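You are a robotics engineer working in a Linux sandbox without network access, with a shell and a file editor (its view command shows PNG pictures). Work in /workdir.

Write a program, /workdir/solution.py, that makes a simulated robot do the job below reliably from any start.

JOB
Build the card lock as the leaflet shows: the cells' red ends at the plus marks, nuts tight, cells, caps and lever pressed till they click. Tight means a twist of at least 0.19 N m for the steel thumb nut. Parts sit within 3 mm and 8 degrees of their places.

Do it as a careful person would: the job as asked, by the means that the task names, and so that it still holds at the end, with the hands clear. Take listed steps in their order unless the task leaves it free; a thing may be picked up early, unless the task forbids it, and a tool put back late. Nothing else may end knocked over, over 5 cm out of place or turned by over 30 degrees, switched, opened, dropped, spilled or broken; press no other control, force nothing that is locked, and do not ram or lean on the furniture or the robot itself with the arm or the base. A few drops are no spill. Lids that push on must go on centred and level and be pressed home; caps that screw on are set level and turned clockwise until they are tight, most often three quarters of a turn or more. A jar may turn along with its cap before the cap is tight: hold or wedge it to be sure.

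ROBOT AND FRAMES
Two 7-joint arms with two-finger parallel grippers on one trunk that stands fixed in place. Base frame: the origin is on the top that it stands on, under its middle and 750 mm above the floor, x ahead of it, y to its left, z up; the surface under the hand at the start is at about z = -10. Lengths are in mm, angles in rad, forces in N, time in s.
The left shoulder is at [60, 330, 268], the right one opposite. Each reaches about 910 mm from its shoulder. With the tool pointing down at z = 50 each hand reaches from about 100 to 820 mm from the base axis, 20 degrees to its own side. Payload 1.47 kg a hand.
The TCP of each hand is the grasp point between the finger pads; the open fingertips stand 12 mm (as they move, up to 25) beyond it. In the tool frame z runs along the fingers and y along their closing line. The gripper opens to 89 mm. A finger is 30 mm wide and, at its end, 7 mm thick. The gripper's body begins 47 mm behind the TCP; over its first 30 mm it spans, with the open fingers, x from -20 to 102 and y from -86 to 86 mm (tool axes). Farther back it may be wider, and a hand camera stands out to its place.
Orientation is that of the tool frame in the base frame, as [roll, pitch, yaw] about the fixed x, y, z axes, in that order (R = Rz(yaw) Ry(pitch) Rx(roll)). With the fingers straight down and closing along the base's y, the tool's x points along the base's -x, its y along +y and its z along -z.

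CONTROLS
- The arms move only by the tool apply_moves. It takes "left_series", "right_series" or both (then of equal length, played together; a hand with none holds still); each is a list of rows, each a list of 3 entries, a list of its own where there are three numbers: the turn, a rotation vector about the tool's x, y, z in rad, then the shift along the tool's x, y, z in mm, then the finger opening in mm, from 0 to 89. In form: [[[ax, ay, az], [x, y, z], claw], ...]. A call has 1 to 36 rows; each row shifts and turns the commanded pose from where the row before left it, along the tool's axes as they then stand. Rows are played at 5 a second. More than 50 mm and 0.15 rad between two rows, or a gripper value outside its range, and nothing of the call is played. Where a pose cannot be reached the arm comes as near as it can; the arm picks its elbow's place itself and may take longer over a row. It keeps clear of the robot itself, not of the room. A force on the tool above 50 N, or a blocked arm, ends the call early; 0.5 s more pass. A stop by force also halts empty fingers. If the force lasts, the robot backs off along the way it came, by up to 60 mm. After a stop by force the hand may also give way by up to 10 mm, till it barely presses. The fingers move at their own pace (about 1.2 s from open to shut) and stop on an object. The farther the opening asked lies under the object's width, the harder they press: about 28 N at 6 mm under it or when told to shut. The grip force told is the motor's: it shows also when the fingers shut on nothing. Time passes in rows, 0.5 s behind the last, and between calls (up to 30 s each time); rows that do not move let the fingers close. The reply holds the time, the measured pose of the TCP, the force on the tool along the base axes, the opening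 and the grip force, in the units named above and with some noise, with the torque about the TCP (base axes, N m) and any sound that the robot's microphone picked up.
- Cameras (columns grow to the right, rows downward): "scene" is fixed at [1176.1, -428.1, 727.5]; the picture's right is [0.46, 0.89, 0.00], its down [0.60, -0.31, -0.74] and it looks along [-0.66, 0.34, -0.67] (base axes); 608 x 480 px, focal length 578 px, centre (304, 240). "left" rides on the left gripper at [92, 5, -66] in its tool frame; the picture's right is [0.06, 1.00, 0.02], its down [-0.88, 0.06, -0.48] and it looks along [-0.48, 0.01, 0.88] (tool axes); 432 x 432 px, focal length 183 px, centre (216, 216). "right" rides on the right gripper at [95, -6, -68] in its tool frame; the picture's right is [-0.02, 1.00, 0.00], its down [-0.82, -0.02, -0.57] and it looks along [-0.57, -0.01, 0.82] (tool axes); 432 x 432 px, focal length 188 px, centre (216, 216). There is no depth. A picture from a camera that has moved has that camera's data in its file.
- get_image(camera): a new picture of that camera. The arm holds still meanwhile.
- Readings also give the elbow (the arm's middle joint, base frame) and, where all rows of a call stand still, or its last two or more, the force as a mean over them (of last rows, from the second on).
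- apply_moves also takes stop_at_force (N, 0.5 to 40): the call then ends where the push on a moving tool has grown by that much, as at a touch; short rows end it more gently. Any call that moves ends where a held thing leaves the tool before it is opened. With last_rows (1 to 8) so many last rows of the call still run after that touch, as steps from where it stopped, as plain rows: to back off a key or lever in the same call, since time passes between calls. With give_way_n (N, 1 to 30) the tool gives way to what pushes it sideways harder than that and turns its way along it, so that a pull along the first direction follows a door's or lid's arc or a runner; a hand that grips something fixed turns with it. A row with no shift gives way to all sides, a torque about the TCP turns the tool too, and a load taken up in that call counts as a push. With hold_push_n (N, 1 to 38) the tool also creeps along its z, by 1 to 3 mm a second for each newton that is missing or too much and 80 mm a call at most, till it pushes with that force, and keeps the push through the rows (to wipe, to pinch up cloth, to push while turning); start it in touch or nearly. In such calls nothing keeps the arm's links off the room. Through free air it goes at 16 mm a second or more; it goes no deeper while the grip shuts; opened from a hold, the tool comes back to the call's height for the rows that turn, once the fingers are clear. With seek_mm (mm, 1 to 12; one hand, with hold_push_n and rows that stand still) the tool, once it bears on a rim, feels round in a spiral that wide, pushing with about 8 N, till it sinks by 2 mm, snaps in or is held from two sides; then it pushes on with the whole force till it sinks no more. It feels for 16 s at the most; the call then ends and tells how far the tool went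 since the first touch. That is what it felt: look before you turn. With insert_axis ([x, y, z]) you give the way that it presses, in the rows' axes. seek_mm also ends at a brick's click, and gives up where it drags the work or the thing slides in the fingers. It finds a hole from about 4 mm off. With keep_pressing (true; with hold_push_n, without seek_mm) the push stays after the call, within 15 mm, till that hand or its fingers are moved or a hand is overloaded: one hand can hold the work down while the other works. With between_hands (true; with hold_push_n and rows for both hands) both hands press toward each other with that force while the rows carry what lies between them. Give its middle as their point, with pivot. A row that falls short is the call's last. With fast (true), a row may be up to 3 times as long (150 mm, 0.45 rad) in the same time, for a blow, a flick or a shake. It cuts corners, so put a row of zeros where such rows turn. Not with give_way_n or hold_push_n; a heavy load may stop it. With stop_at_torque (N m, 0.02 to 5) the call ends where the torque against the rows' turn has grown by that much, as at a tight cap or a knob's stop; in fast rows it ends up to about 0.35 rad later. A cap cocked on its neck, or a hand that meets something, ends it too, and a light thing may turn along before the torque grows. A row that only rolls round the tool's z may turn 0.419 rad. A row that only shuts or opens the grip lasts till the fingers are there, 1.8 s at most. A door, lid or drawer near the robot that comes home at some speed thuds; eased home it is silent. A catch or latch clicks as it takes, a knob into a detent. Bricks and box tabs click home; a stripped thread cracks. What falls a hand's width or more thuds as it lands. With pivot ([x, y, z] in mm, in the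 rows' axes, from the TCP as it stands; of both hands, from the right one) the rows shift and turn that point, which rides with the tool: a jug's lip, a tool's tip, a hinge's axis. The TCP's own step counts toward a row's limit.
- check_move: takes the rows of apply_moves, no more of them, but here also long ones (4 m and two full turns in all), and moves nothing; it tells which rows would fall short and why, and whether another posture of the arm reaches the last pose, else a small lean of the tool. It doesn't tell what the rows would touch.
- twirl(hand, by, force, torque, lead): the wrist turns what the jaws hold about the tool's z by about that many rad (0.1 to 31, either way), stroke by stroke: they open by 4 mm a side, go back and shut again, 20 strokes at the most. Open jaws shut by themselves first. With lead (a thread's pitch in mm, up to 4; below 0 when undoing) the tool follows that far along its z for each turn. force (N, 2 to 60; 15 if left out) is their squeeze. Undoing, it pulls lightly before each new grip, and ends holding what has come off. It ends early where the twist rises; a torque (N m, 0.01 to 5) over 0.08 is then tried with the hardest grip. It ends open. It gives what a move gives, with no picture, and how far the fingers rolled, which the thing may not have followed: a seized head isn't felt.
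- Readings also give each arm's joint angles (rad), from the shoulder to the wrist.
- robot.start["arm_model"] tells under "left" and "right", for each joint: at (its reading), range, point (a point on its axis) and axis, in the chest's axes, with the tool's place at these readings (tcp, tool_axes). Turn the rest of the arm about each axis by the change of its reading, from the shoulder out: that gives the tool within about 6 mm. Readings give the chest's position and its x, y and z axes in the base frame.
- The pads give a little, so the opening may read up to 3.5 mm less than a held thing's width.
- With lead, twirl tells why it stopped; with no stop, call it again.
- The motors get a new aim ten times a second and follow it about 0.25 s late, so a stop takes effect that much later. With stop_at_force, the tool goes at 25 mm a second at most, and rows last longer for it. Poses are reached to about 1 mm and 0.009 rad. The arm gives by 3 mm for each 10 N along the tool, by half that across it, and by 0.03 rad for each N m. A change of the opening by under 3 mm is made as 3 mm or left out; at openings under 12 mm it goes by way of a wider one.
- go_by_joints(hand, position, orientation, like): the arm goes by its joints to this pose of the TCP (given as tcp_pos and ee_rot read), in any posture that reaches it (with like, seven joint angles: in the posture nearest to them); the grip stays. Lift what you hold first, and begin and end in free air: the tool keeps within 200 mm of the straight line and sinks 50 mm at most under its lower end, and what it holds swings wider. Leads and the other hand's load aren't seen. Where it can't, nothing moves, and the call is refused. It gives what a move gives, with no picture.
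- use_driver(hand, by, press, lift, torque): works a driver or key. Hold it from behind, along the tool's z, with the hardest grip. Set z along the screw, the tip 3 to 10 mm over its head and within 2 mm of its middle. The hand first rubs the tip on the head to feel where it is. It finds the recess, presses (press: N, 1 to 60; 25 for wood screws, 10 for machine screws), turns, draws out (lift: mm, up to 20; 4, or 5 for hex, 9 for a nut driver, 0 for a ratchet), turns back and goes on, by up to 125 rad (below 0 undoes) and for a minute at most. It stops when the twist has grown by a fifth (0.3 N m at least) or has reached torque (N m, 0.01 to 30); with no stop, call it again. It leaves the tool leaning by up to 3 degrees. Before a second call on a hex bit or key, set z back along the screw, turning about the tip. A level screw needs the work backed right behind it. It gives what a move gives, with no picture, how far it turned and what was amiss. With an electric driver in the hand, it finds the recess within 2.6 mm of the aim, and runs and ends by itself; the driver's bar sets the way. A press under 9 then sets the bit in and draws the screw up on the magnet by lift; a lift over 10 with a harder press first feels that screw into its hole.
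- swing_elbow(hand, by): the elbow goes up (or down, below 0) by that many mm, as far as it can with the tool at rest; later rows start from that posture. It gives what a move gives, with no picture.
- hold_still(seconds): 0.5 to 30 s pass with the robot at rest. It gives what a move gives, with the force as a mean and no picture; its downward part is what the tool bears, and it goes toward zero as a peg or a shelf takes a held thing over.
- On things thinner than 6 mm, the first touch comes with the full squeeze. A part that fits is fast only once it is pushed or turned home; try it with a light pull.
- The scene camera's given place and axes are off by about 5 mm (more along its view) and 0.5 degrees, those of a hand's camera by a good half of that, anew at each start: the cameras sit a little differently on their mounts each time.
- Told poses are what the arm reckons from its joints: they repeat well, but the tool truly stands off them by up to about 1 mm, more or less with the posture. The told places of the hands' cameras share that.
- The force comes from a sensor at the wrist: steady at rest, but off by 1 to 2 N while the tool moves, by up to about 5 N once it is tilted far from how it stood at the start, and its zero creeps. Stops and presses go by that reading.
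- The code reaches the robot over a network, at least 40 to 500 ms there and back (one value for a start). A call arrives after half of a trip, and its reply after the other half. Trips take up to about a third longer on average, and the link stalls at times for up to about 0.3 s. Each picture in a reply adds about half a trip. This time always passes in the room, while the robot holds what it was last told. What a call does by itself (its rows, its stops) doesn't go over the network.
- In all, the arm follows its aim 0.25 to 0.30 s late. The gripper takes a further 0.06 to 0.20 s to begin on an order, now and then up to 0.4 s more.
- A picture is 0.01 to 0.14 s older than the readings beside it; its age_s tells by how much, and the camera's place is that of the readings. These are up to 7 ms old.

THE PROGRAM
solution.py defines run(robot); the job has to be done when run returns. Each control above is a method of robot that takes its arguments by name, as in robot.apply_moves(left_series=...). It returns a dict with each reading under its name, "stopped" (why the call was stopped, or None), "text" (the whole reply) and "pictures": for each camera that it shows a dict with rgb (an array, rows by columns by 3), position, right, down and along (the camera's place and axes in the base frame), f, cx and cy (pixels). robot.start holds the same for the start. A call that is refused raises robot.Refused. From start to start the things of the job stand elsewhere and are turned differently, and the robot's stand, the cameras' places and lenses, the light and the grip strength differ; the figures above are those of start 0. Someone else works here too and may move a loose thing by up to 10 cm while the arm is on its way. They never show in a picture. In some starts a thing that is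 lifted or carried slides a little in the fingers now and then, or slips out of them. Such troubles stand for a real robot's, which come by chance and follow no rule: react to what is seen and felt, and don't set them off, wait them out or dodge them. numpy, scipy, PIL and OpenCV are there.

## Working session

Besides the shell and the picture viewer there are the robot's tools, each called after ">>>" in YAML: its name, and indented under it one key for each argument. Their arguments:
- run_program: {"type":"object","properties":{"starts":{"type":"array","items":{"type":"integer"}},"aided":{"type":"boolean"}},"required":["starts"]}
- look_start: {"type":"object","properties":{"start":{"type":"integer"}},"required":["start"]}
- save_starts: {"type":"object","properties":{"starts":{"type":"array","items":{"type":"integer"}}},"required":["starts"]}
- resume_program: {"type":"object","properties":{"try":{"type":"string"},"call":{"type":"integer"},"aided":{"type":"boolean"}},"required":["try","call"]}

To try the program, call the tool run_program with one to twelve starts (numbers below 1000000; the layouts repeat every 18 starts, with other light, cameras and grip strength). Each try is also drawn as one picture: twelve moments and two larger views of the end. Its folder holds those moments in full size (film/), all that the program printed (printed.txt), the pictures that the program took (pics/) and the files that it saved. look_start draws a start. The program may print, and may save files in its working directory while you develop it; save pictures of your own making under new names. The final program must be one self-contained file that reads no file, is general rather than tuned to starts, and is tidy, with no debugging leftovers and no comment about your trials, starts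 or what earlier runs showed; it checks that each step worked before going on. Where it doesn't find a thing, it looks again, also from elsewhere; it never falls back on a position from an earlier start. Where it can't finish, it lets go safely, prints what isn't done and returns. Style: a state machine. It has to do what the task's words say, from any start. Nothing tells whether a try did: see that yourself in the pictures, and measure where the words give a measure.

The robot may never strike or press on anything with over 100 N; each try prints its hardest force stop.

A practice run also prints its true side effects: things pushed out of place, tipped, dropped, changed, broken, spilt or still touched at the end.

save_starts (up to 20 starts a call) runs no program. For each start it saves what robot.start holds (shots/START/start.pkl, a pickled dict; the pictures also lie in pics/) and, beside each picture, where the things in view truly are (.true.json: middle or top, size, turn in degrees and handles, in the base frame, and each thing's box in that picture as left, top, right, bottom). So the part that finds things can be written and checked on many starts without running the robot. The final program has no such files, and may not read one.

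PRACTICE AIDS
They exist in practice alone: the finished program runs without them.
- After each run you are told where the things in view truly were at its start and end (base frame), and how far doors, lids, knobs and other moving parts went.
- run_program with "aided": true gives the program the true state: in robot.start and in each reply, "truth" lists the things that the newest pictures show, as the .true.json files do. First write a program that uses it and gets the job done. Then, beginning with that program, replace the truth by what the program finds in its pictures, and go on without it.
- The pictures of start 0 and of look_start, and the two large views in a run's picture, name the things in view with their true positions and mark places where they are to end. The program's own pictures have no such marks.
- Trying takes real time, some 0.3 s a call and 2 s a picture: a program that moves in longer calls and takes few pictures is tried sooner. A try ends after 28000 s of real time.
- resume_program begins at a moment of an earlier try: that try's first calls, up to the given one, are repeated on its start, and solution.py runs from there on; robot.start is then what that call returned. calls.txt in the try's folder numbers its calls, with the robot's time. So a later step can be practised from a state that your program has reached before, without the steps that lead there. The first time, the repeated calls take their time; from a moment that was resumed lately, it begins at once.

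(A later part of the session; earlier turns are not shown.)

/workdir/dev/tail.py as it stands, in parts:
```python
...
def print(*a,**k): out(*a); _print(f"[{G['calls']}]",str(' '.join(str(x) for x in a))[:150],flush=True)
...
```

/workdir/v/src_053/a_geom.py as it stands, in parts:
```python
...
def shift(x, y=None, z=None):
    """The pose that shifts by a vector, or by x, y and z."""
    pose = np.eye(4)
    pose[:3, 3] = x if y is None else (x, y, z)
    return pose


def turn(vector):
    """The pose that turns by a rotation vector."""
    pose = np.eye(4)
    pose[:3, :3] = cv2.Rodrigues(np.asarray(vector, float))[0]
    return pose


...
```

```bash
cd /workdir && cat src/h_job.py | head -420
```

```text
# ---------------------------------------------------------------------------
# The job
# ---------------------------------------------------------------------------

USUAL_SCALE = 0.96
MEASURING_POSTURES = ((-0.5, 0.35, 0), (-1.8, 0, 0.4), (-3.1, 0.6, -0.3), (-4.5, 0.3, 0), (-5.7, 0, 0.4))
SEARCH_ORDER = (("cover", "circuit", "cassette", "cap", "cell", "motor", "lens"), ("lever", "nut", "spindle"))
MOST_SETBACKS, MOST_STATES, MOST_HOPS, MOST_STROKES = 8, 100, 28, 40
MOST_SLIDE, SHALLOW, DRAG = 3, 3, 30
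STROKE, TIGHT = 1.4, 0.27
PUSHES = (14, 22, 30, 38)

# What a part is taken up for: to be built in, to be perched on its seat for a better grasp, or to be set down.
SEAT, PERCH, STOPOVER = range(3)


def pattern_vote(part, view):
    """Above 0 if the face of a part that a view shows is as plain or as patterned as its pose has it."""
    face, inner, outer, contrast = PATTERNS[part.kind]
    facing = unit(view.eye - part.middle) @ part.pose[:3, 2]
    spots = place(part.pose, [(*spot, part.shape.high[2] * (facing > 0))
                              for spot in lattice(outer, 0.5) if length(spot) >= inner])
    shades = np.log(sample(view.rgb, view.project(spots)[None]).mean(2) + 20)
    return face * np.sign(facing) * (shades.std() - contrast) * ramp(abs(facing), 0.3, 0.6) * view.shows(spots).all()


def settled(part, views):
    """The part's pose, with what its outline leaves open: a cell's roll, or which way round two faces are."""
    pose = part.pose
    if part.kind == "cell":
        side = unit(np.cross(Z, pose[:3, 0]))
        return frame(pose[:3, 0], side, np.cross(pose[:3, 0], side), pose[:3, 3])
    if part.kind in PATTERNS and sum(pattern_vote(part, view) for view in views) < 0:
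        return fit(part.shape, upended(part.shape, pose), views, slack((0.5, 0.5, 1.5), 0.01, pose))
    return pose


class Hunch:
    """Where a seat may lie, off from where it was seen: shifts along x and y, and turns about z."""

    def __init__(self, span):
        dice = np.random.default_rng(0)
        self.spots = dice.normal(size=(1500, 3)) * (1.5, 1.5, 0.008)
        self.spots[0] = 0
        self.metric = np.array([1, 1, span])
        self.weights = 1 / (1 + (length(self.spots[:, :2]) / 0.8) ** 2)
        self.fits = np.array([self.near(spot) for spot in self.spots])

    def near(self, spot):
        return np.exp(-(length((self.spots - spot) * self.metric) / 0.7) ** 4)

    def best_after_miss(self, spot):
        self.weights *= 1 - 0.85 * self.near(spot)
        return self.spots[np.argmax(self.fits @ self.weights)]


class Job:
    """A state machine: each state is a method that returns the next one."""

    def __init__(self, robot):
        self.rig = Rig(robot)
        self.views = [arm.view(robot.start) for arm in self.rig.arms]
        self.bench = self.pilot = self.part = self.grasp = self.twist = None
        self.suspects = []
        self.errand = SEAT
        self.calibrated = self.tight = False
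        self.tally = collections.defaultdict(collections.Counter)

    def run(self, state=None):
        state = state or self.find_chassis
        while self.steps and self.tally[self.step]["states"] < MOST_STATES and self.setbacks <= MOST_SETBACKS:
            self.tally[self.step]["states"] += 1
            enter(self, state)
            try:
                state = state()
            except (Setback, self.rig.robot.Refused) as setback:
                print(f"Setback: {setback}.")
                self.tally[self.step]["setbacks"] += 1
                state = self.recover
        self.withdraw()

    # ----- What the states share

    @property
    def steps(self):
        return [step for step in LEAFLET if not (self.bench and step in self.bench.built)]

    @property
    def step(self):
        return self.steps[0]

    @property
    def setbacks(self):
        return self.tally[self.step]["setbacks"]

    @property
    def arm(self):
        return self.grasp.arm

    @property
    def fast(self):
        return {None: True, "click": self.rig.clicks > 0, "thread": self.tight}[self.step.fastening]

    def seats(self):
        return [self.bench.seat(self.step) @ twin for twin in twins(self.step.kind)]

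    @property
    def seat_middle(self):
        return place(self.bench.seat(self.step), self.bench.shapes[self.step.kind].middle)

    def at_seat(self, part):
        off = (part.pose - self.bench.seat(self.step))[:3, 3]
        return part.kind == self.step.kind and length(off[:2]) < 10 and abs(off[2]) < self.step.rim + 3

    @property
    def goal(self):
        """The seat, turned as the grasp was chosen for."""
        return self.bench.seat(self.step) @ self.twist

    def follow_lock(self, views):
        if not self.bench.track(views):
            raise Setback("the lock is not where it was")

    # ----- Finding the things

    def set_up(self, pose, scale):
        columns = [arm.chain.shoulder[:2] for arm in self.rig.arms] + [(0, 0)]
        self.bench = Bench(pose, scale, columns)
        self.pilot = Pilot(self.rig, self.bench)

    def overview(self, height):
        """Views that show each spot of the board, and of the table about it, twice from near by."""
        bench, views = self.bench, []
        middle = place(bench.pose, -70 * Y)
        spots = place(bench.pose, [(x, y, 15) for n, x in enumerate(range(-385, 386, 110))
                                   for y in range(-290, 151, 110)[::SIGNS[(n + self.setbacks) % 2]]])
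        for arm in sorted(self.rig.arms, key=lambda arm: arm.parked):
            nearer = length(spots - arm.chain.shoulder) <= length(spots - self.rig.other(arm).chain.shoulder)
            for spot in spots[nearer & (spots[:, 0] > NEAREST_X + 40)]:
                if sum(length(view.eye - spot) < 1.45 * height for view in nearest_views(views, spot, (), 2)) < 2:
                    tries = (self.pilot.watch([arm], spot + inward * unit(middle - spot), Z, height, 0.35)
                             for inward in (40, 100, 160))
                    views += itertools.islice(filter(None, tries), 1)
        return views

    def find_chassis(self):
        if self.setbacks:
            height = 400 - 20 * self.setbacks
            tries = (self.pilot.watch([arm], np.array([x, share * arm.chain.shoulder[1], 0]), Z, height)
                     for arm in self.rig.arms for x, share in ((300, 0.2), (300, 0.8), (450, 0.8), (450, 0.2)))
            self.views = list(filter(None, tries)) or self.views
        plan = Plan(self.views, (450, 0), 450, Relief(2.0), [])
        pose = next(plan.sightings(Shape(SOLIDS["chassis"], USUAL_SCALE), RESTS["chassis"][0]), None)
        if pose is None:
            raise Setback("no chassis is seen")
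        self.set_up(pose, USUAL_SCALE)
        return self.measure_chassis

    def measure_chassis(self):
        """Looks at the chassis in many postures, which also tells how the cameras and joints stand off."""
        shape, pose, views = self.bench.lock.shape, self.bench.pose, []
        middle = place(pose, PLATE_TOP * Z)
        for arm in self.rig.arms:
            heading = np.arctan2(*(middle - arm.chain.shoulder)[1::-1])
            for yaw, slant, lean in MEASURING_POSTURES:
                eye = middle + 200 * bearing(heading + yaw + np.pi, slant)
                attitude = turn((heading + yaw) * Z) @ DOWNWARD @ turn(lean * Y)
                if self.pilot.travel(arm, shift(eye) @ attitude @ shift(-arm.camera.mount[:3, 3])):
                    views.append(arm.look())
        for doubt in (slack((5, 5, 6), (1e-4, 1e-4, 0.03)), slack(2, (1e-4, 1e-4, 0.01))):
            pose = anneal(shape, pose, views[::2], doubt)
        if len(views) < 4:
            raise Setback("the hands do not get over the chassis")
        self.set_up(*calibrate(pose, USUAL_SCALE, views))
        shape, scale = self.bench.lock.shape, self.bench.scale
        pose = max((self.bench.pose @ turn(yaw * Z) for yaw in fan(2)), key=lambda pose: rate(shape, pose, views).edges)
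        log("chassis", pose[:3, 3], scale, len(views), rate(shape, pose, views), rate(shape, pose @ turn(HALF * Z), views))
        if rate(shape, pose, views).edges < LIKELY:
            raise Setback("the chassis is not where it seemed to be")
        self.set_up(pose, scale)
        self.views = views + self.overview(190)
        self.set_up(*calibrate(pose, scale, self.views))
        self.bench.read_plus_marks(views)
        log("chassis", self.bench.pose[:3, 3], self.bench.scale, rate(self.bench.lock.shape, self.bench.pose, views), *[arm.camera.offsets * 1000 for arm in self.rig.arms])
        self.calibrated = True
        return self.take_stock

    def survey(self):
        bench = self.bench
        self.views = self.overview((160, 190, 140)[self.setbacks % 3])
        if not (bench.track(nearest_views(self.views, bench.lock.middle, (), 5)) or bench.refind(self.views)):
            raise Setback("the lock is not seen")
        bench.drop_strays(nearest_views(self.views, bench.lock.middle, (), 5))
        return self.take_stock

    def take_stock(self):
        """Finds the loose parts in the views, first where they were before. What is doubtful is kept as a suspect."""
        bench = self.bench
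        before, bench.parts, self.part = bench.parts, [], None
        self.suspects = list(before)
        for kinds in SEARCH_ORDER:
            plan = bench.plan(self.views)
            for kind in kinds:
                hints = [part.pose for part in before if part.kind == kind]
                self.enlist(bench.refined(kind, self.views, hints), CERTAIN)
                if self.missing(kind):
                    most = 4 + self.missing(kind) + 2 * self.setbacks * (kind == self.step.kind)
                    self.enlist(bench.search(kind, plan, most, hints), LIKELY)
        return self.search_further if self.setbacks else self.locate

    def search_further(self):
        """Seeks the next part where it is easily missed: on other things, askew in its seat or on a like ground."""
        bench, kind = self.bench, self.step.kind
        self.suspects += bench.search(kind, bench.plan(self.views, on_top=True), 6)
        self.suspects.append(bench.caught(self.step, nearest_views(self.views, self.seat_middle, (), 4)))
        if bench.shapes[kind].radius < BULKY and all(part.rating.merit < PLAIN for part in self.guesses(LIKELY)):
            self.suspects += bench.comb(kind, bench.plan(self.views))
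        return self.locate

    def missing(self, kind):
        return sum(step.kind == kind for step in self.steps) - sum(part.kind == kind for part in self.bench.parts)

    def enlist(self, parts, least):
        for part in parts:
            if self.missing(part.kind) and part.rating.merit > least and self.bench.vacant(part.shape, part.pose):
                self.bench.parts.append(part)
                note(self, "found", part)
            else:
                self.suspects.append(part)

    def guesses(self, least):
        """What may be the next part, the likeliest first."""
        guesses = self.bench.parts + [part for part in self.suspects if (
            part.rating.fit > LIKELY if self.at_seat(part)
            else part.rating.merit > least and self.bench.vacant(part.shape, part.pose))]
        return sorted((part for part in guesses if part.kind == self.step.kind), reverse=True,
                      key=lambda part: (part is self.part, self.at_seat(part), part.rating.merit))

    def locate(self):
        """Takes a close look at what is most likely the next part, and a second one unless it shows plainly."""
        bench, kind, guesses = self.bench, self.step.kind, self.guesses(FAINT)
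        if not guesses:
            raise Setback(f"no {kind} is seen")
        guess = guesses[0]
        bench.lose(guess)
        views = self.pilot.circle(self.pilot.nearest_arms(guess.middle), guess.middle, 120 + 0.7 * guess.shape.radius,
                                  bench.screens())
        self.suspects = [part for part in self.suspects if part.kind != kind or length(part.middle - guess.middle) > 20]
        for part, sureness in self.findings(guess, views):
            note(self, f"close {round(100 * sureness)}", part)
            moved = length(part.middle - guess.middle)
            if sureness > CERTAIN:
                confirmed = moved < 30 and (guess is self.part or part.rating.merit > PLAIN)
                bench.find(part)
                self.part, part.pose = part, settled(part, views)
                return self.judge if confirmed else self.locate
            if moved > 40 and sureness > LIKELY:
                self.suspects.append(part)
        if self.guesses(max(FAINT, LIKELY - 0.03 * self.setbacks)):
            return self.locate
        raise Setback(f"the {kind} is not where it was seen")

    def findings(self, guess, views):
        """What close views show in the seat, near a guess, farther off and on other things, and how sure each is."""
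        bench, lenience = self.bench, 0.03 + 0.02 * min(self.setbacks, 2)
        if bench.gap_to_lock(guess) < 25:
            self.follow_lock(views)
        if self.at_seat(guess):
            part = bench.caught(self.step, views)
            yield part, part.rating.fit + 0.04
        for reach, on_top in ((20, False), (130, False), (80, True)):
            plan = bench.plan(views, guess.middle, guess.shape.radius + reach, on_top)
            for part in bench.search(guess.kind, plan, 3, [guess.pose])[:1]:
                unusual = on_top or bench.gap_to_lock(part) < 15
                yield part, part.rating.merit + lenience + 0.08 * bench.in_holder(part) - 0.03 * unusual

    def judge(self):
        """Goes on by how the part lies to its seat."""
        part, step = self.part, self.step
        off = inverse(max(self.seats(), key=lambda seat: seat[:3, 0] @ part.pose[:3, 0])) @ part.pose
        askew = leaning(off) if TWINS[step.kind] > 4 else length(rotvec(off))
        if length(off[:3, 3]) < 25: log("SEAT", part.kind, off[:3, 3], askew * 57.3, part.rating, self.fast)
        if self.fast and max(length(off[:3, 3]) / 2.7, askew / 0.13) < (2 if step.fastening else 1):
            self.bench.build_in(part, step)
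            self.rig.clicks, self.tight = 0, False
            return self.locate
        if not (self.fast or step.topples) and length(off[:2, 3]) < 3 and off[2, 3] < step.rim - 1 and askew < 0.2:
            return self.fasten
        return self.choose_grasp

    # ----- Taking a part up

    def lying(self, tips):
        """Poses in which the part, tipped in any of some ways, touches the board on a free spot."""
        part, relief = self.part, self.bench.relief(but=self.part)
        spots, room = self.bench.free_spots(part)
        stretch = np.max([np.abs(length((spots - arm.chain.shoulder)[:, :2]) - 460) for arm in self.rig.arms], axis=0)
        spot = spots[np.argmax(np.minimum(room, part.shape.radius + 40) - 0.15 * stretch)]
        poses = (shift(spot) @ turn(yaw * Z) @ turn(tip) @ shift(-part.shape.middle) for tip in tips for yaw in fan(12))
        poses = (shift((spot[2] - place(pose, part.shape.hull)[:, 2].min()) * Z) @ pose for pose in poses)
        return [pose for pose in poses if relief.headroom(place(pose, part.shape.hull), 3) > -1]

    def stopovers(self, planner, seats):
        """Sets of poses on a free spot that bring the part nearer to being built in, the best first."""
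        part = self.part
        if self.step.topples:
            poses = self.lying((QUARTER * Y, -QUARTER * Y))
            costs = [next((grasp.cost for grasp in planner.grasps(planner.source(pose), seats)), np.inf)
                     for pose in poses]
            log(poses[0][:3, 3] if poses else 0, np.array(costs))
            for more in (0.5, 1.2, 9):
                yield [pose for pose, cost in zip(poses, costs) if cost < min(costs) + more]
        else:
            yield self.lying([ORIGIN])
            for tip in (0.4, 0.8, 1.15, QUARTER, 1.75):
                if tip < leaning(part.pose) - 0.3:
                    poses = self.lying([tip * sign * axis for sign in SIGNS for axis in (X, Y)])
                    yield [shift(3 * Z) @ pose for pose in poses]
        untipped = self.lying([rotvec(part.pose)])
        yield [pose for pose in untipped if abs(length(rotvec(pose @ inverse(part.pose))) - QUARTER) < 0.6]
        yield untipped

    def errands(self, planner):
        """What the part may be taken up for, each with its target, the best first."""
        step = self.step
        seats = planner.target(self.seats(), step.short, 0.05 if step.topples else MOST_TILT)
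        yield SEAT, seats
        if step.topples:
            for yaws in ((0, 1, -1), (2, -2, 3, -3), range(12)):
                seats = planner.target([self.bench.seat(step) @ turn(yaw * WHOLE / 12 * Z) for yaw in yaws], step.snug)
                yield PERCH, seats
        yield from ((STOPOVER, planner.target(poses, 2)) for poses in self.stopovers(planner, seats) if poses)

    def choose_grasp(self):
        part = self.part
        planner = GraspPlanner(self.pilot, part, self.setbacks)
        source = planner.source(part.pose)
        for errand, target in self.errands(planner):
            for grasp in itertools.islice(planner.grasps(source, target, exact=errand != STOPOVER), 12):
                tool = grasp.start @ grasp.tool
                log("grasp", errand, grasp.arm.side, f"{grasp.cost:.2f} tilt {tilt(tool):.2f}/{tilt(grasp.goal @ grasp.tool):.2f}", place(grasp.tool, fingertip(grasp.width) * Z), round(grasp.width), round(grasp.opening - grasp.width), round(grasp.release - grasp.width))
                if clearance(planner.relief, tool @ shift(-40 * Z), grasp.arm.width) < 0:
                    grasp.arm.grip(grasp.opening)
                if (self.pilot.travel(grasp.arm, tool @ shift(-40 * Z)) and grasp.arm.reaches(tool)
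                        and grasp.arm.has_room_at(grasp.goal @ grasp.tool)):
                    self.grasp, self.errand, part.pose = grasp, errand, grasp.start
                    self.twist = turn(rotvec(inverse(self.bench.seat(self.step)) @ grasp.goal))
                    return self.pick
        if self.tally[self.step]["drags"] > self.setbacks:
            raise Setback(f"there is no grasp on the {part.kind}")
        return self.drag

    def drag(self):
        """Draws a part that offers no grasp toward free room, under the shut fingers."""
        part, way = self.part, self.bench.way_out(self.part, DRAG)
        self.tally[self.step]["drags"] += 1
        for tool, arm in itertools.product(GraspPlanner(self.pilot, part, 0).touches(way),
                                           self.pilot.nearest_arms(part.middle)):
            if self.pilot.travel(arm, shift(75 * Z) @ tool) and arm.reaches(tool, shift(way) @ tool):
                arm.grip(0)
                arm.settle(82)
                log("drag", way, (arm.pose - tool)[:3, 3], place(inverse(tool), part.middle), arm.reading("ft_force"))
                if abs((arm.pose - tool)[2, 3]) > 4:
                    break
                part.pose = shift((1 - arm.feel(way - Z, 10) / DRAG) * way) @ part.pose
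                log("dragged", (arm.pose - tool)[:3, 3], arm.reading("ft_force"))
                arm.back_off(45)
                return self.locate
        raise Setback(f"the fingers do not get at the {part.kind}")

    def pick(self):
        arm, part, grasp = self.arm, self.part, self.grasp
        screens = self.bench.screens(but=part)
        view = arm.look()
        part.pose = fit(part.shape, part.pose, [view], slack((0.4, 0.4, 0.15), 0.003), screens=screens)
        log("pregrasp", (part.pose - grasp.start)[:3, 3], rate(part.shape, part.pose, [view], screens))
        if rate(part.shape, part.pose, [view], screens).edges < LIKELY:
            return self.locate
        arm.grip(grasp.opening)
        left = arm.feel((part.pose @ grasp.tool - arm.aim)[:3, 3], 5, step=3)
        if left > 3:
            raise Setback(f"the fingers met something on their way to the {part.kind}")
        arm.grip(0)
        log("left", left, "width", arm.width - grasp.width, arm.reading("grip_force"), arm.reading("ft_force"))
        if not -4.5 < arm.width - grasp.width < 3:
            raise Setback(f"the fingers missed the {part.kind}")
        miss = inverse(arm.pose) @ part.pose @ grasp.tool
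        grasp.tool = grasp.tool @ inverse(shift(miss[:3, 3] * (1, 0, 1)) @ turn(rotvec(miss) * Y))
        arm.load, arm.hold = part, inverse(grasp.tool)
        self.rig.clicks, self.tight = 0, False
        if self.step.topples and self.errand == SEAT and self.at_seat(part) and arm.reaches(self.goal @ grasp.tool):
            return self.straighten
        if arm.feel(20 * Z, 12, step=5) > 5:
            arm.load = None
            raise Setback(f"the {part.kind} does not come up")
        self.check_hold()
        return self.set_down if self.errand == STOPOVER else self.carry

    def holds(self):
        """Whether the part is still between the fingers. If not, it is to be sought below the hand."""
        arm = self.arm
        if arm.load:
            arm.load.pose = arm.pose @ arm.hold
            if arm.width < self.grasp.width - 5:
                fall = self.bench.relief(but=arm.load).headroom(place(arm.load.pose, arm.load.shape.hull), 0)
                arm.load.pose = shift(-fall * Z) @ arm.load.pose
                arm.load = None
        return bool(arm.load)

    def check_hold(self):
        """Looks how the part sits in the hand, where it may have slid, and gives the view."""
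        arm, part = self.arm, self.part
        if not self.holds():
            raise Setback(f"the {part.kind} has left the hand")
        view = arm.look()
        kept = fit(part.shape, view.tool @ inverse(self.grasp.tool), [view], slack(0.4, 0.01, view.tool))
        sag = 0.12 if self.step.topples else 0.015
        slide = slack(0.25, (0.01, sag, 0.01), view.tool) + slack((0, 0, 3), 0)
        slid = fit(part.shape, anneal(part.shape, shift(-2 * Z) @ kept, [view], slide), [view], slide / 9)
```

```bash
cd /workdir && cat src/h_job.py | tail -n +421; cat mk.py dev/adopt.py dev/pp.py show.sh; awk 'NR>1040 && $4!="check_move"' runs/054_start217/calls.txt
```

```text
        merits = [rate(part.shape, pose, [view]).edges for pose in (kept, slid)]
        pixels = [view.project(place(pose, part.shape.edges)) for pose in (kept, slid)]
        part.pose = kept
        if merits[1] > merits[0] + 0.12 and length(pixels[1] - pixels[0]).mean() > 1.5:
            part.pose, self.grasp.tool = slid, inverse(slid) @ view.tool
        held(self, view, kept, slid, merits)
        arm.hold = inverse(view.tool) @ part.pose
        return view

    # ----- Bringing it to its place

    def body_at(self, goal):
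        """Points on the load and the fingers when the load has a pose."""
        fingers = place(inverse(self.arm.hold), hand_points(round(self.arm.width))[0])
        return place(goal, np.vstack([self.part.shape.hull, fingers]))

    def hover(self, goal):
        height = 15 - self.bench.skyline(but=self.part).headroom(self.body_at(goal), BERTH)
        if not self.pilot.travel(self.arm, shift(height * Z) @ goal @ inverse(self.arm.hold)):
            raise Setback(f"there is no way for the {self.part.kind}")

    def let_go(self):
        arm = self.arm
        self.part.pose = arm.pose @ arm.hold
        arm.grip(self.grasp.release)
        arm.load = None
        arm.follow(shift(1.5 * Z) @ arm.aim, shift(1.5 * Z) @ arm.aim @ shift(-35 * Z), step=9)

    def set_down(self):
        arm, goal = self.arm, self.grasp.goal
        self.hover(goal)
        self.check_hold()
        arm.feel((goal @ inverse(arm.hold) - arm.aim)[:3, 3] - 2 * Z, 3, step=2)
        self.let_go()
        return self.locate

    def carry(self):
        """Brings the load over its seat. The cover would hide the lock there, so it first stops beside it."""
        if self.part.kind == "cover":
            self.hover(self.goal @ shift(-100 * Y))
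            self.follow_lock([self.check_hold()])
        goal = self.goal
        self.hover(goal)
        self.follow_lock([self.check_hold()])
        return self.insert if length((self.goal - goal)[:3, 3]) < 5 else self.carry

    def land(self, spot, level):
        """Lowers the load from a level above its seat, but off by a spot; tells how it then stands off the seat."""
        arm, goal = self.arm, self.goal
        home = shift(*spot[:2], 0) @ swing(goal, spot[2] * Z) @ inverse(arm.hold)
        start = shift(level * Z) @ home
        arm.follow(raised(arm.aim, start[2, 3]), start, step=6)
        arm.settle(level + 7)
        if not self.holds():
            raise Setback(f"the {self.part.kind} has left the hand")
        off = (self.part.pose - goal)[:3, 3]
        log("land", spot * (1, 1, 57.3), "->", off, rotvec(self.part.pose @ inverse(goal)) * 57.3, arm.reading("ft_force"))
        return np.r_[off[:2], rotvec(self.part.pose @ inverse(goal))[2]], off[2]

    def insert(self):
        """Feels for the seat. A load that has slid down in the fingers meets the rim higher up than is known."""
        arm, step = self.arm, self.step
        level = 3 - self.bench.relief(but=self.part).headroom(self.body_at(self.goal), 3)
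        arm.follow(shift((level + 2) * Z) @ self.goal @ inverse(arm.hold), step=10)
        self.follow_lock([self.check_hold()])
        rim, depth, held_as = step.rim * self.bench.scale, step.rim - step.snug, self.grasp.tool
        if depth < SHALLOW:
            rim = self.land(-6 * self.bench.lock.pose[:3, 0], level)[1]
        hunch, aim, bias, misses = Hunch(self.part.shape.high[0]), ORIGIN, ORIGIN, {}
        for hop in range(MOST_HOPS):
            spot, height = self.land(aim - bias, level)
            if height < rim - 0.45 * depth:
                return self.push_home if step.topples and self.errand == SEAT else self.release
            if hop % 6 == 1 and self.check_hold() and self.grasp.tool is not held_as:
                return self.insert
            if depth < SHALLOW:
                rim += min(height - rim, 0.5) / 3
            else:
                rim = np.clip(height - 0.25 * depth, rim, step.rim + MOST_SLIDE)
            misses[height], level, bias = spot, max(height, rim) + 3, bias + 0.4 * (spot - aim)
            aim = misses.pop(min(misses)) if min(misses) < rim - 0.45 * depth else hunch.best_after_miss(spot)
        raise Setback(f"the {step.kind} does not go into its seat")

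    def straighten(self):
        """Sets a part right that is perched on its seat, without taking it off."""
        self.arm.follow(shift(5 * Z) @ self.goal @ inverse(self.arm.hold), step=2)
        self.follow_lock([self.check_hold()])
        return self.push_home if self.land(ORIGIN, 5)[1] < self.step.rim / 2 else self.carry

    def release(self):
        self.let_go()
        return self.locate if self.errand == PERCH else self.fasten

    # ----- Making it fast

    def fasten(self):
        return self.inspect if self.fast else {"click": self.press, "thread": self.tighten}[self.step.fastening]

    def stand_over(self, homes, height):
        """Brings the hand to above the first of some poses that it can, and gives that pose."""
        for home in sorted(homes, key=lambda home: rows_needed(self.arm.aim, home)):
            if self.pilot.travel(self.arm, shift(height * Z) @ home):
                return home
        raise Setback(f"the hand does not get over the {self.step.kind}")

    def push_till_click(self):
        for push in PUSHES:
            if not self.fast:
                self.arm.play(self.arm.still(10), hold_push_n=push)
                log("push", push, (self.arm.pose - self.arm.aim)[:3, 3], rotvec(self.arm.pose @ inverse(self.arm.aim)) * 57.3, self.arm.reading("ft_force"), heard(self))
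        if self.fast:
            self.part.pose = self.goal

    def push_home(self):
        """Pushes the load home while the fingers still keep it straight."""
        arm = self.arm
        self.push_till_click()
        arm.grip(self.grasp.release)
        arm.load = None
        arm.back_off(40)
        return self.fasten

    def press(self):
        """Presses the part home with the shut fingers."""
        arm, step = self.arm, self.step
        top = self.bench.seat(step) @ shift((self.part.shape.high[2] + fingertip(0)) * Z)
        home = self.stand_over([top @ turn(yaw * Z) @ DOWNWARD for yaw in fan(4)], step.rim + 12)
        arm.grip(0)
        arm.feel((home - arm.aim)[:3, 3] - 4 * Z, 3, step=2)
        log("touch", (arm.pose - home)[:3, 3], arm.reading("ft_force"))
        self.push_till_click()
        arm.back_off()
        return self.inspect

    def tighten(self):
        arm, width = self.arm, 2 * self.part.shape.high[0]
        hub = self.bench.seat(self.step) @ shift((5.5 + fingertip(width)) * Z)
        homes = [hub @ turn(yaw * Z) @ DOWNWARD @ turn(-STROKE / 2 * Z) for yaw in fan(2)]
        home = self.stand_over([home for home in homes if self.pilot.may_roll(arm, home, STROKE)], 26)
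        arm.grip(width + 8)
        if arm.feel((home - arm.aim)[:3, 3], 4, step=2.5) > 3:
            raise Setback("the fingers do not get round the nut")
        for _ in range(MOST_STROKES):
            stopped = self.rig.call("twirl", hand=arm.side, by=STROKE, torque=TIGHT, lead=1.0)["stopped"]
            log("twirl", (arm.pose - home)[:3, 3], rotvec(inverse(home) @ arm.pose), arm.width - width, heard(self) if stopped else "")
            arm.aim, arm.opening = arm.pose, width + 8
            if stopped:
                self.tight = "torque asked for" in stopped
                break
            arm.roll_to(home)
        arm.back_off()
        self.part.pose = self.goal if self.fast else self.part.pose
        return self.inspect

    def inspect(self):
        """Looks at the part where the hand has left it, and at those built in before."""
        bench, part = self.bench, self.part
        views = self.pilot.circle([self.arm], part.middle, 120 + 0.7 * part.shape.radius, count=2)
        left = inverse(bench.lock.pose) @ part.pose
        self.follow_lock(views)
        screens = bench.screens(but=part)
        part.pose = fit(part.shape, bench.lock.pose @ left, views, slack(1.5, 1.5 / part.shape.radius), screens=screens)
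        part.rating = rate(part.shape, part.pose, views, screens)
        note(self, "seat0", part)
        caught = bench.caught(self.step, views, but=part)
        if caught.rating.fit > part.rating.fit + 0.06:
            part.pose, part.rating = caught.pose, caught.rating
            note(self, "seat1", part)
        if part.rating.fit < LIKELY + 0.03:
            return self.locate
        part.pose = settled(part, () if self.fast else views)
        state = self.judge()
        if part not in bench.parts:
            bench.drop_strays(views)
        return state

    # ----- When something has gone wrong, and the end

    def recover(self):
        """Frees the hands, so that the bench can be looked over anew."""
        if self.grasp and self.holds():
            return self.put_aside
        for arm in (arm for arm in self.rig.arms if not arm.parked):
            arm.grip(max(arm.opening, arm.width + 6))
            arm.back_off()
        if not self.calibrated:
            return self.find_chassis
        if self.part in self.bench.parts:
            self.bench.shun(self.part)
            return self.locate if self.setbacks % 2 else self.survey
        return self.survey

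    def put_aside(self):
        arm, grasp, relief = self.arm, self.grasp, self.bench.relief(but=self.part)
        poses = [*self.lying([tip for tip, _ in RESTS[self.part.kind][:2]]), grasp.start]
        for pose in sorted(poses, key=lambda pose: clearance(relief, pose @ inverse(arm.hold), grasp.release) < -2):
            tool = pose @ inverse(arm.hold)
            if tilt(tool) < MOST_TILT and self.pilot.travel(arm, shift(45 * Z) @ tool):
                grasp.goal = pose
                self.set_down()
                return self.survey
        raise Setback(f"there is no place for the {self.part.kind}")

    def withdraw(self):
        """Lowers what is still held onto what lies below it, takes the hands aside and tells how things stand."""
        for arm in sorted(self.rig.arms, key=lambda arm: arm.parked) if self.pilot else ():
            with contextlib.suppress(Setback, self.rig.robot.Refused):
                if arm.load:
                    arm.feel(-arm.aim[2, 3] * Z, 3, step=4)
                    self.let_go()
                self.pilot.park(arm)
        print(f"Not done: {', '.join(step.kind for step in self.steps)}." if self.steps else "The lock is built.")


def run(robot):
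    Job(robot).run()
# usage: mk.py [stop=EXPR] [resume=RUN:CALL]
import sys,glob,pickle,zlib,base64
s=''.join(open(f).read() for f in sorted(glob.glob('/workdir/src/*.py')))+open('/workdir/dev/tail.py').read()
for a in sys.argv[1:]:
    k,v=a.split('=',1)
    if k=='stop': s+=f'STOP=lambda job,name: {v}\n'
    if k=='add': s+=open(v).read()
    if k=='resume':
        r,c=v.split(':'); d=pickle.load(open(f'/workdir/runs/{r}/log.pkl','rb')); st=[x for x in d['states'] if x['call']==int(c) and x['name']=='locate'][0]
        s+=f'RESUME={base64.b64encode(zlib.compress(pickle.dumps((d["start"],st))))!r}\n'
open('/workdir/solution.py','w').write(s); compile(s,'s','exec')
# adopt.py RUN CALL TEMPLATE_RUN LEFT x,y,z,yaw(chassis middle) kind x,y,z : makes a log.pkl for an unaided try, to resume it
exec(open('/workdir/dev/ld.py').read())
import glob,json
run,call,tmpl,left,ch,kind,spot=sys.argv[1:]; D=f'/workdir/runs/{run}'
r=R(); r.start=pickle.load(open(f"/workdir/shots/{run.split('start')[1]}/start.pkl",'rb')); job=Job(r)
F=sorted((f for f in glob.glob(D+'/pics/*.json') if '/000_' not in f),key=lambda f:int(f.split('/')[-1].split('_')[0]))
C=[int(l.split()[0]) for l in open(D+'/calls.txt') if 'get_image' in l]
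def vw(f,c):
    p=dict(json.load(open(f)),rgb=cv2.imread(f[:-4]+'png')[...,::-1]); a=job.rig.arms['right' in f]; G['calls']=c
    q=a.chain.solve(told_pose(p)@inverse(a.camera.mount),-1)
    return View(p,a.camera,89,a.chain.forward(q)[1:])
job.find_chassis(); V=[vw(f,c) for f,c in zip(F,C) if c<115]; shape,pose=job.bench.lock.shape,job.bench.pose
for doubt in (slack((5,5,6),(1e-4,1e-4,.03)),slack(2,(1e-4,1e-4,.01))): pose=anneal(shape,pose,V[:10:2],doubt)
pose,scale=calibrate(pose,USUAL_SCALE,V[:10]); shape=Shape(SOLIDS['chassis'],scale)
pose=max((pose@turn(y*Z) for y in fan(2)),key=lambda p:rate(shape,p,V[:10]).edges)
job.set_up(*calibrate(pose,scale,V)); b=job.bench
t=[s for s in pickle.load(open(f'/workdir/runs/{tmpl}/log.pkl','rb'))['states'] if s['left']==int(left)][0]
b.built={LEAFLET[n]:T for n,T in t['built']}; b.reshape()
W=[vw(f,c) for f,c in zip(F,C) if int(call)<c<int(call)+12]; P=np.array(eval(spot),float)
part=b.search(kind,b.plan(W,P,120),3)[0]; print(part.pose,part.middle,part.rating); b.parts=[part]
G['calls']=int(call); st=freeze(job,'locate')
start={k:v for k,v in r.start.items() if k not in('pictures','text','truth')}; start['pictures']={c:{k:v for k,v in d.items() if k!='rgb'} for c,d in r.start['pictures'].items()}
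st['adopted']=True
pickle.dump(dict(start=start,views=G['views'],states=[st]),open(D+'/log.pkl','wb'))
import sys,glob,cv2,numpy as np
ims=[]; D=f'/workdir/runs/{sys.argv[1]}'
F=sorted((f for f in glob.glob(D+'/pics/*.png') if '/000_' not in f),key=lambda f:int(f.split('/')[-1].split('_')[0]))
C=[l.split()[0] for l in open(D+'/calls.txt') if 'get_image' in l]; print(len(F),len(C))
for n in sys.argv[2:]:
    im=cv2.imread(F[C.index(n)]); im=np.uint8(255*(im/255)**.7); cv2.putText(im,n,(4,18),0,.6,(0,255,255),2); ims.append(im)
while len(ims)%3: ims.append(ims[0]*0)
cv2.imwrite('/workdir/v/a.png',np.vstack([np.hstack(ims[i:i+3]) for i in range(0,len(ims),3)]))
#!/bin/bash
# show.sh RUN FROM_REGEX TO_REGEX [GREP]
f=runs/$1/log.txt; [ -f $f ] || f=runs/$1/printed.txt
awk "/$2/{f=1} /$3/{if(f)exit} f" $f | grep -E "${4:-.}" | sed -E 's/stopped in row [0-9]+ \((left|right) hand\)/stop/; s/the (left|right) tool went since the first touch//; s/; the commanded pose.*//; s/it sank and bears again, or is held from two sides/SANK/' | tr -s ' ' | sed 's/\[ /[/g; s/ \]/]/g' | cut -c1-250
1074 1882.0 s apply_moves
1075 1883.0 s apply_moves
1076 1883.8 s apply_moves
1138 1890.9 s apply_moves
1139 1892.0 s apply_moves
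1140 1892.8 s apply_moves
1203 1899.9 s apply_moves
1204 1901.2 s apply_moves
1205 1902.0 s apply_moves
1267 1909.1 s apply_moves
1268 1910.3 s apply_moves
1269 1911.1 s apply_moves
1332 1918.3 s apply_moves
1333 1919.3 s apply_moves
1334 1920.1 s apply_moves
1396 1927.2 s apply_moves
1397 1928.2 s apply_moves
1398 1929.1 s apply_moves
1461 1936.2 s apply_moves
1462 1937.3 s apply_moves
1463 1938.1 s apply_moves
1525 1945.1 s apply_moves
1526 1946.4 s apply_moves
1527 1947.2 s apply_moves
1590 1954.3 s apply_moves
1622 1958.3 s apply_moves
```

```bash
cd /workdir && export OMP_NUM_THREADS=1 && python dev/pp.py 054_start217 983 995 1000 1005 1007 && cat > dev/probe.py <<'EOF'

def run(robot):
    np.set_printoptions(precision=3, suppress=True, linewidth=200)
    print(robot.start["text"])
    s = robot.start
    T = shift(np.array(s["left_tcp_pos"])) @ turn(Rotation.from_euler("xyz", s["left_ee_rot"]).as_rotvec())
    for d in ([0,0,5],[0,0,20],[0,0,50],[0,0,100],[30,0,0],[-30,0,0],[0,30,0],[0,-30,0],[30,0,30],[-30,0,30],[0,30,30],[0,-30,30], -30*T[:3,2], 10*T[:3,2]):
        print(d, robot.check_move(left_series=[[[0,0,0], (np.array(d,float) @ T[:3,:3]).tolist(), s["left_grip_width"]]])["text"])
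    robot.get_image(camera="scene")
EOF
cat src/a_geom.py dev/probe.py > solution.py
```

```text
170 170
```

>>> resume_program:
  try: "054_start217"
  call: 1011

```text
start 217: the program ran to its end; ended at 1876 s after 15 calls; force stops 0; side effects: none; picture: runs/055_start217/film.png
truly, at the start (base frame, mm): spring cassette middle [330.0, -177.0, 19.0], turned -117.0 degrees; square spindle middle [487.0, -261.0, 37.0], turned -93.0 degrees; clutch motor middle [516.0, -65.0, 22.0], turned 135.0 degrees; reader circuit middle [434.0, -283.0, 19.0], turned 44.0 degrees; bronze lock cover middle [221.0, 34.0, 26.0], turned 103.0 degrees; lock cell middle [456.0, 340.0, 18.0], turned 106.0 degrees; lock cell middle [478.0, 246.0, 18.0], turned -94.0 degrees; lock cell middle [416.0, 338.0, 18.0], turned 90.0 degrees; lock cell middle [417.0, 254.0, 18.0], turned 90.0 degrees; steel thumb nut middle [342.0, 381.0, 18.0], turned -88.0 degrees; steel thumb nut middle [367.0, 227.0, 18.0], turned -68.0 degrees; round reader cap middle [179.0, 308.0, 9.0], turned 121.0 degrees; green signal lens middle [256.0, 356.0, 18.0], turned 152.0 degrees; door lever middle [194.0, -189.0, 20.0], turned 177.0 degrees; lock chassis middle [405.0, 40.0, 49.0], turned -90.0 degrees; card lock board middle [361.0, 39.0, 18.0], turned -90.0 degrees
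truly, at the end (base frame, mm): bronze lock cover middle [407.0, 41.0, 56.0], turned -90.0 degrees; lock cell middle [392.0, 80.0, 53.0], turned -90.0 degrees; lock cell middle [419.0, 136.0, 53.0], turned -89.0 degrees; lock cell middle [419.0, 80.0, 53.0], turned -90.0 degrees; lock cell middle [392.0, 135.0, 53.0], turned -90.0 degrees; steel thumb nut middle [407.0, -90.0, 78.0], turned 85.0 degrees; steel thumb nut middle [405.0, 170.0, 78.0], turned 171.0 degrees; round reader cap middle [407.0, 21.0, 75.0], turned -166.0 degrees; green signal lens middle [406.0, 61.0, 75.0], turned -70.0 degrees; door lever middle [363.0, -36.0, 90.0], turned -117.0 degrees; lock chassis middle [406.0, 40.0, 49.0], turned -90.0 degrees; card lock board middle [361.0, 40.0, 18.0], turned -90.0 degrees; card lock leaflet middle [661.0, 21.0, 127.0], turned -90.0 degrees
6]
right_ft_torque: [0.0, -0.19, 0.01]
right_grip_width: 88.8
right_grip_force: 0.0
right_joint angles: [-0.92, -0.562, 0.002, 2.265, -0.003, 1.438, -0.017]
right_elbow: [-7.1, -240.9, 544.1]
left joints allow a turn about the tool's z of: [0.0, -0.175]
chest position: [-0.0, -0.1, 268.2]
chest axes: [[1.0, 0.0, 0.0], [0.0, 1.0, 0.0], [0.0, 0.0, 1.0]]
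[0, 0, 5] left hand would fall short: row 1 (row 1: the arm would meet the other arm; short by 4.0 mm and 0.0 rad; another posture of the arm reaches the last pose)
[0, 0, 20] left hand would fall short: row 1 (row 1: the arm would meet the other arm; short by 20.0 mm and 0.0 rad; another posture of the arm reaches the last pose)
[0, 0, 50] left hand would fall short: row 1 (row 1: the arm would meet the other arm; short by 50.0 mm and 0.0 rad; another posture of the arm reaches the last pose)
[0, 0, 100] left hand would fall short: row 1 (row 1: the arm would meet the other arm; short by 100.0 mm and 0.0 rad; another posture of the arm reaches the last pose)
[30, 0, 0] every row is in reach
[-30, 0, 0] left hand would fall short: row 1 (row 1: the arm would meet the other arm; short by 30.0 mm and 0.0 rad; no clear posture reaches the last pose from here; it does with the tool turned by [-0.489, 0.192, 0.017] rad about the base axes)
[0, 30, 0] every row is in reach
[0, -30, 0] left hand would fall short: row 1 (row 1: the arm is stretched; short by 18.0 mm and 0.0 rad; no clear posture reaches the last pose from here)
[30, 0, 30] every row is in reach
[-30, 0, 30] left hand would fall short: row 1 (row 1: the arm would meet the other arm; short by 42.0 mm and 0.0 rad; no clear posture reaches the last pose from here; it does with the tool turned by [-0.489, 0.192, 0.017] rad about the base axes)
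[0, 30, 30] left hand would fall short: row 1 (row 1: the arm would meet the other arm; short by 42.0 mm and 0.0 rad; another posture of the arm reaches the last pose)
[0, -30, 30] left hand would fall short: row 1 (row 1: the arm would meet the other arm; short by 41.0 mm and 0.0 rad; no clear posture reaches the last pose from here; it does with the tool turned by [-0.401, 0.035, -0.332] rad about the base axes)
[ -9.782 -26.931   8.89 ] left hand would fall short: row 1 (row 1: the arm would meet the other arm; short by 29.0 mm and 0.0 rad; no clear posture reaches the last pose from here; it does with the tool turned by [-0.489, 0.192, 0.017] rad about the base axes)
[ 3.261  8.977 -2.963] every row is in reach
```

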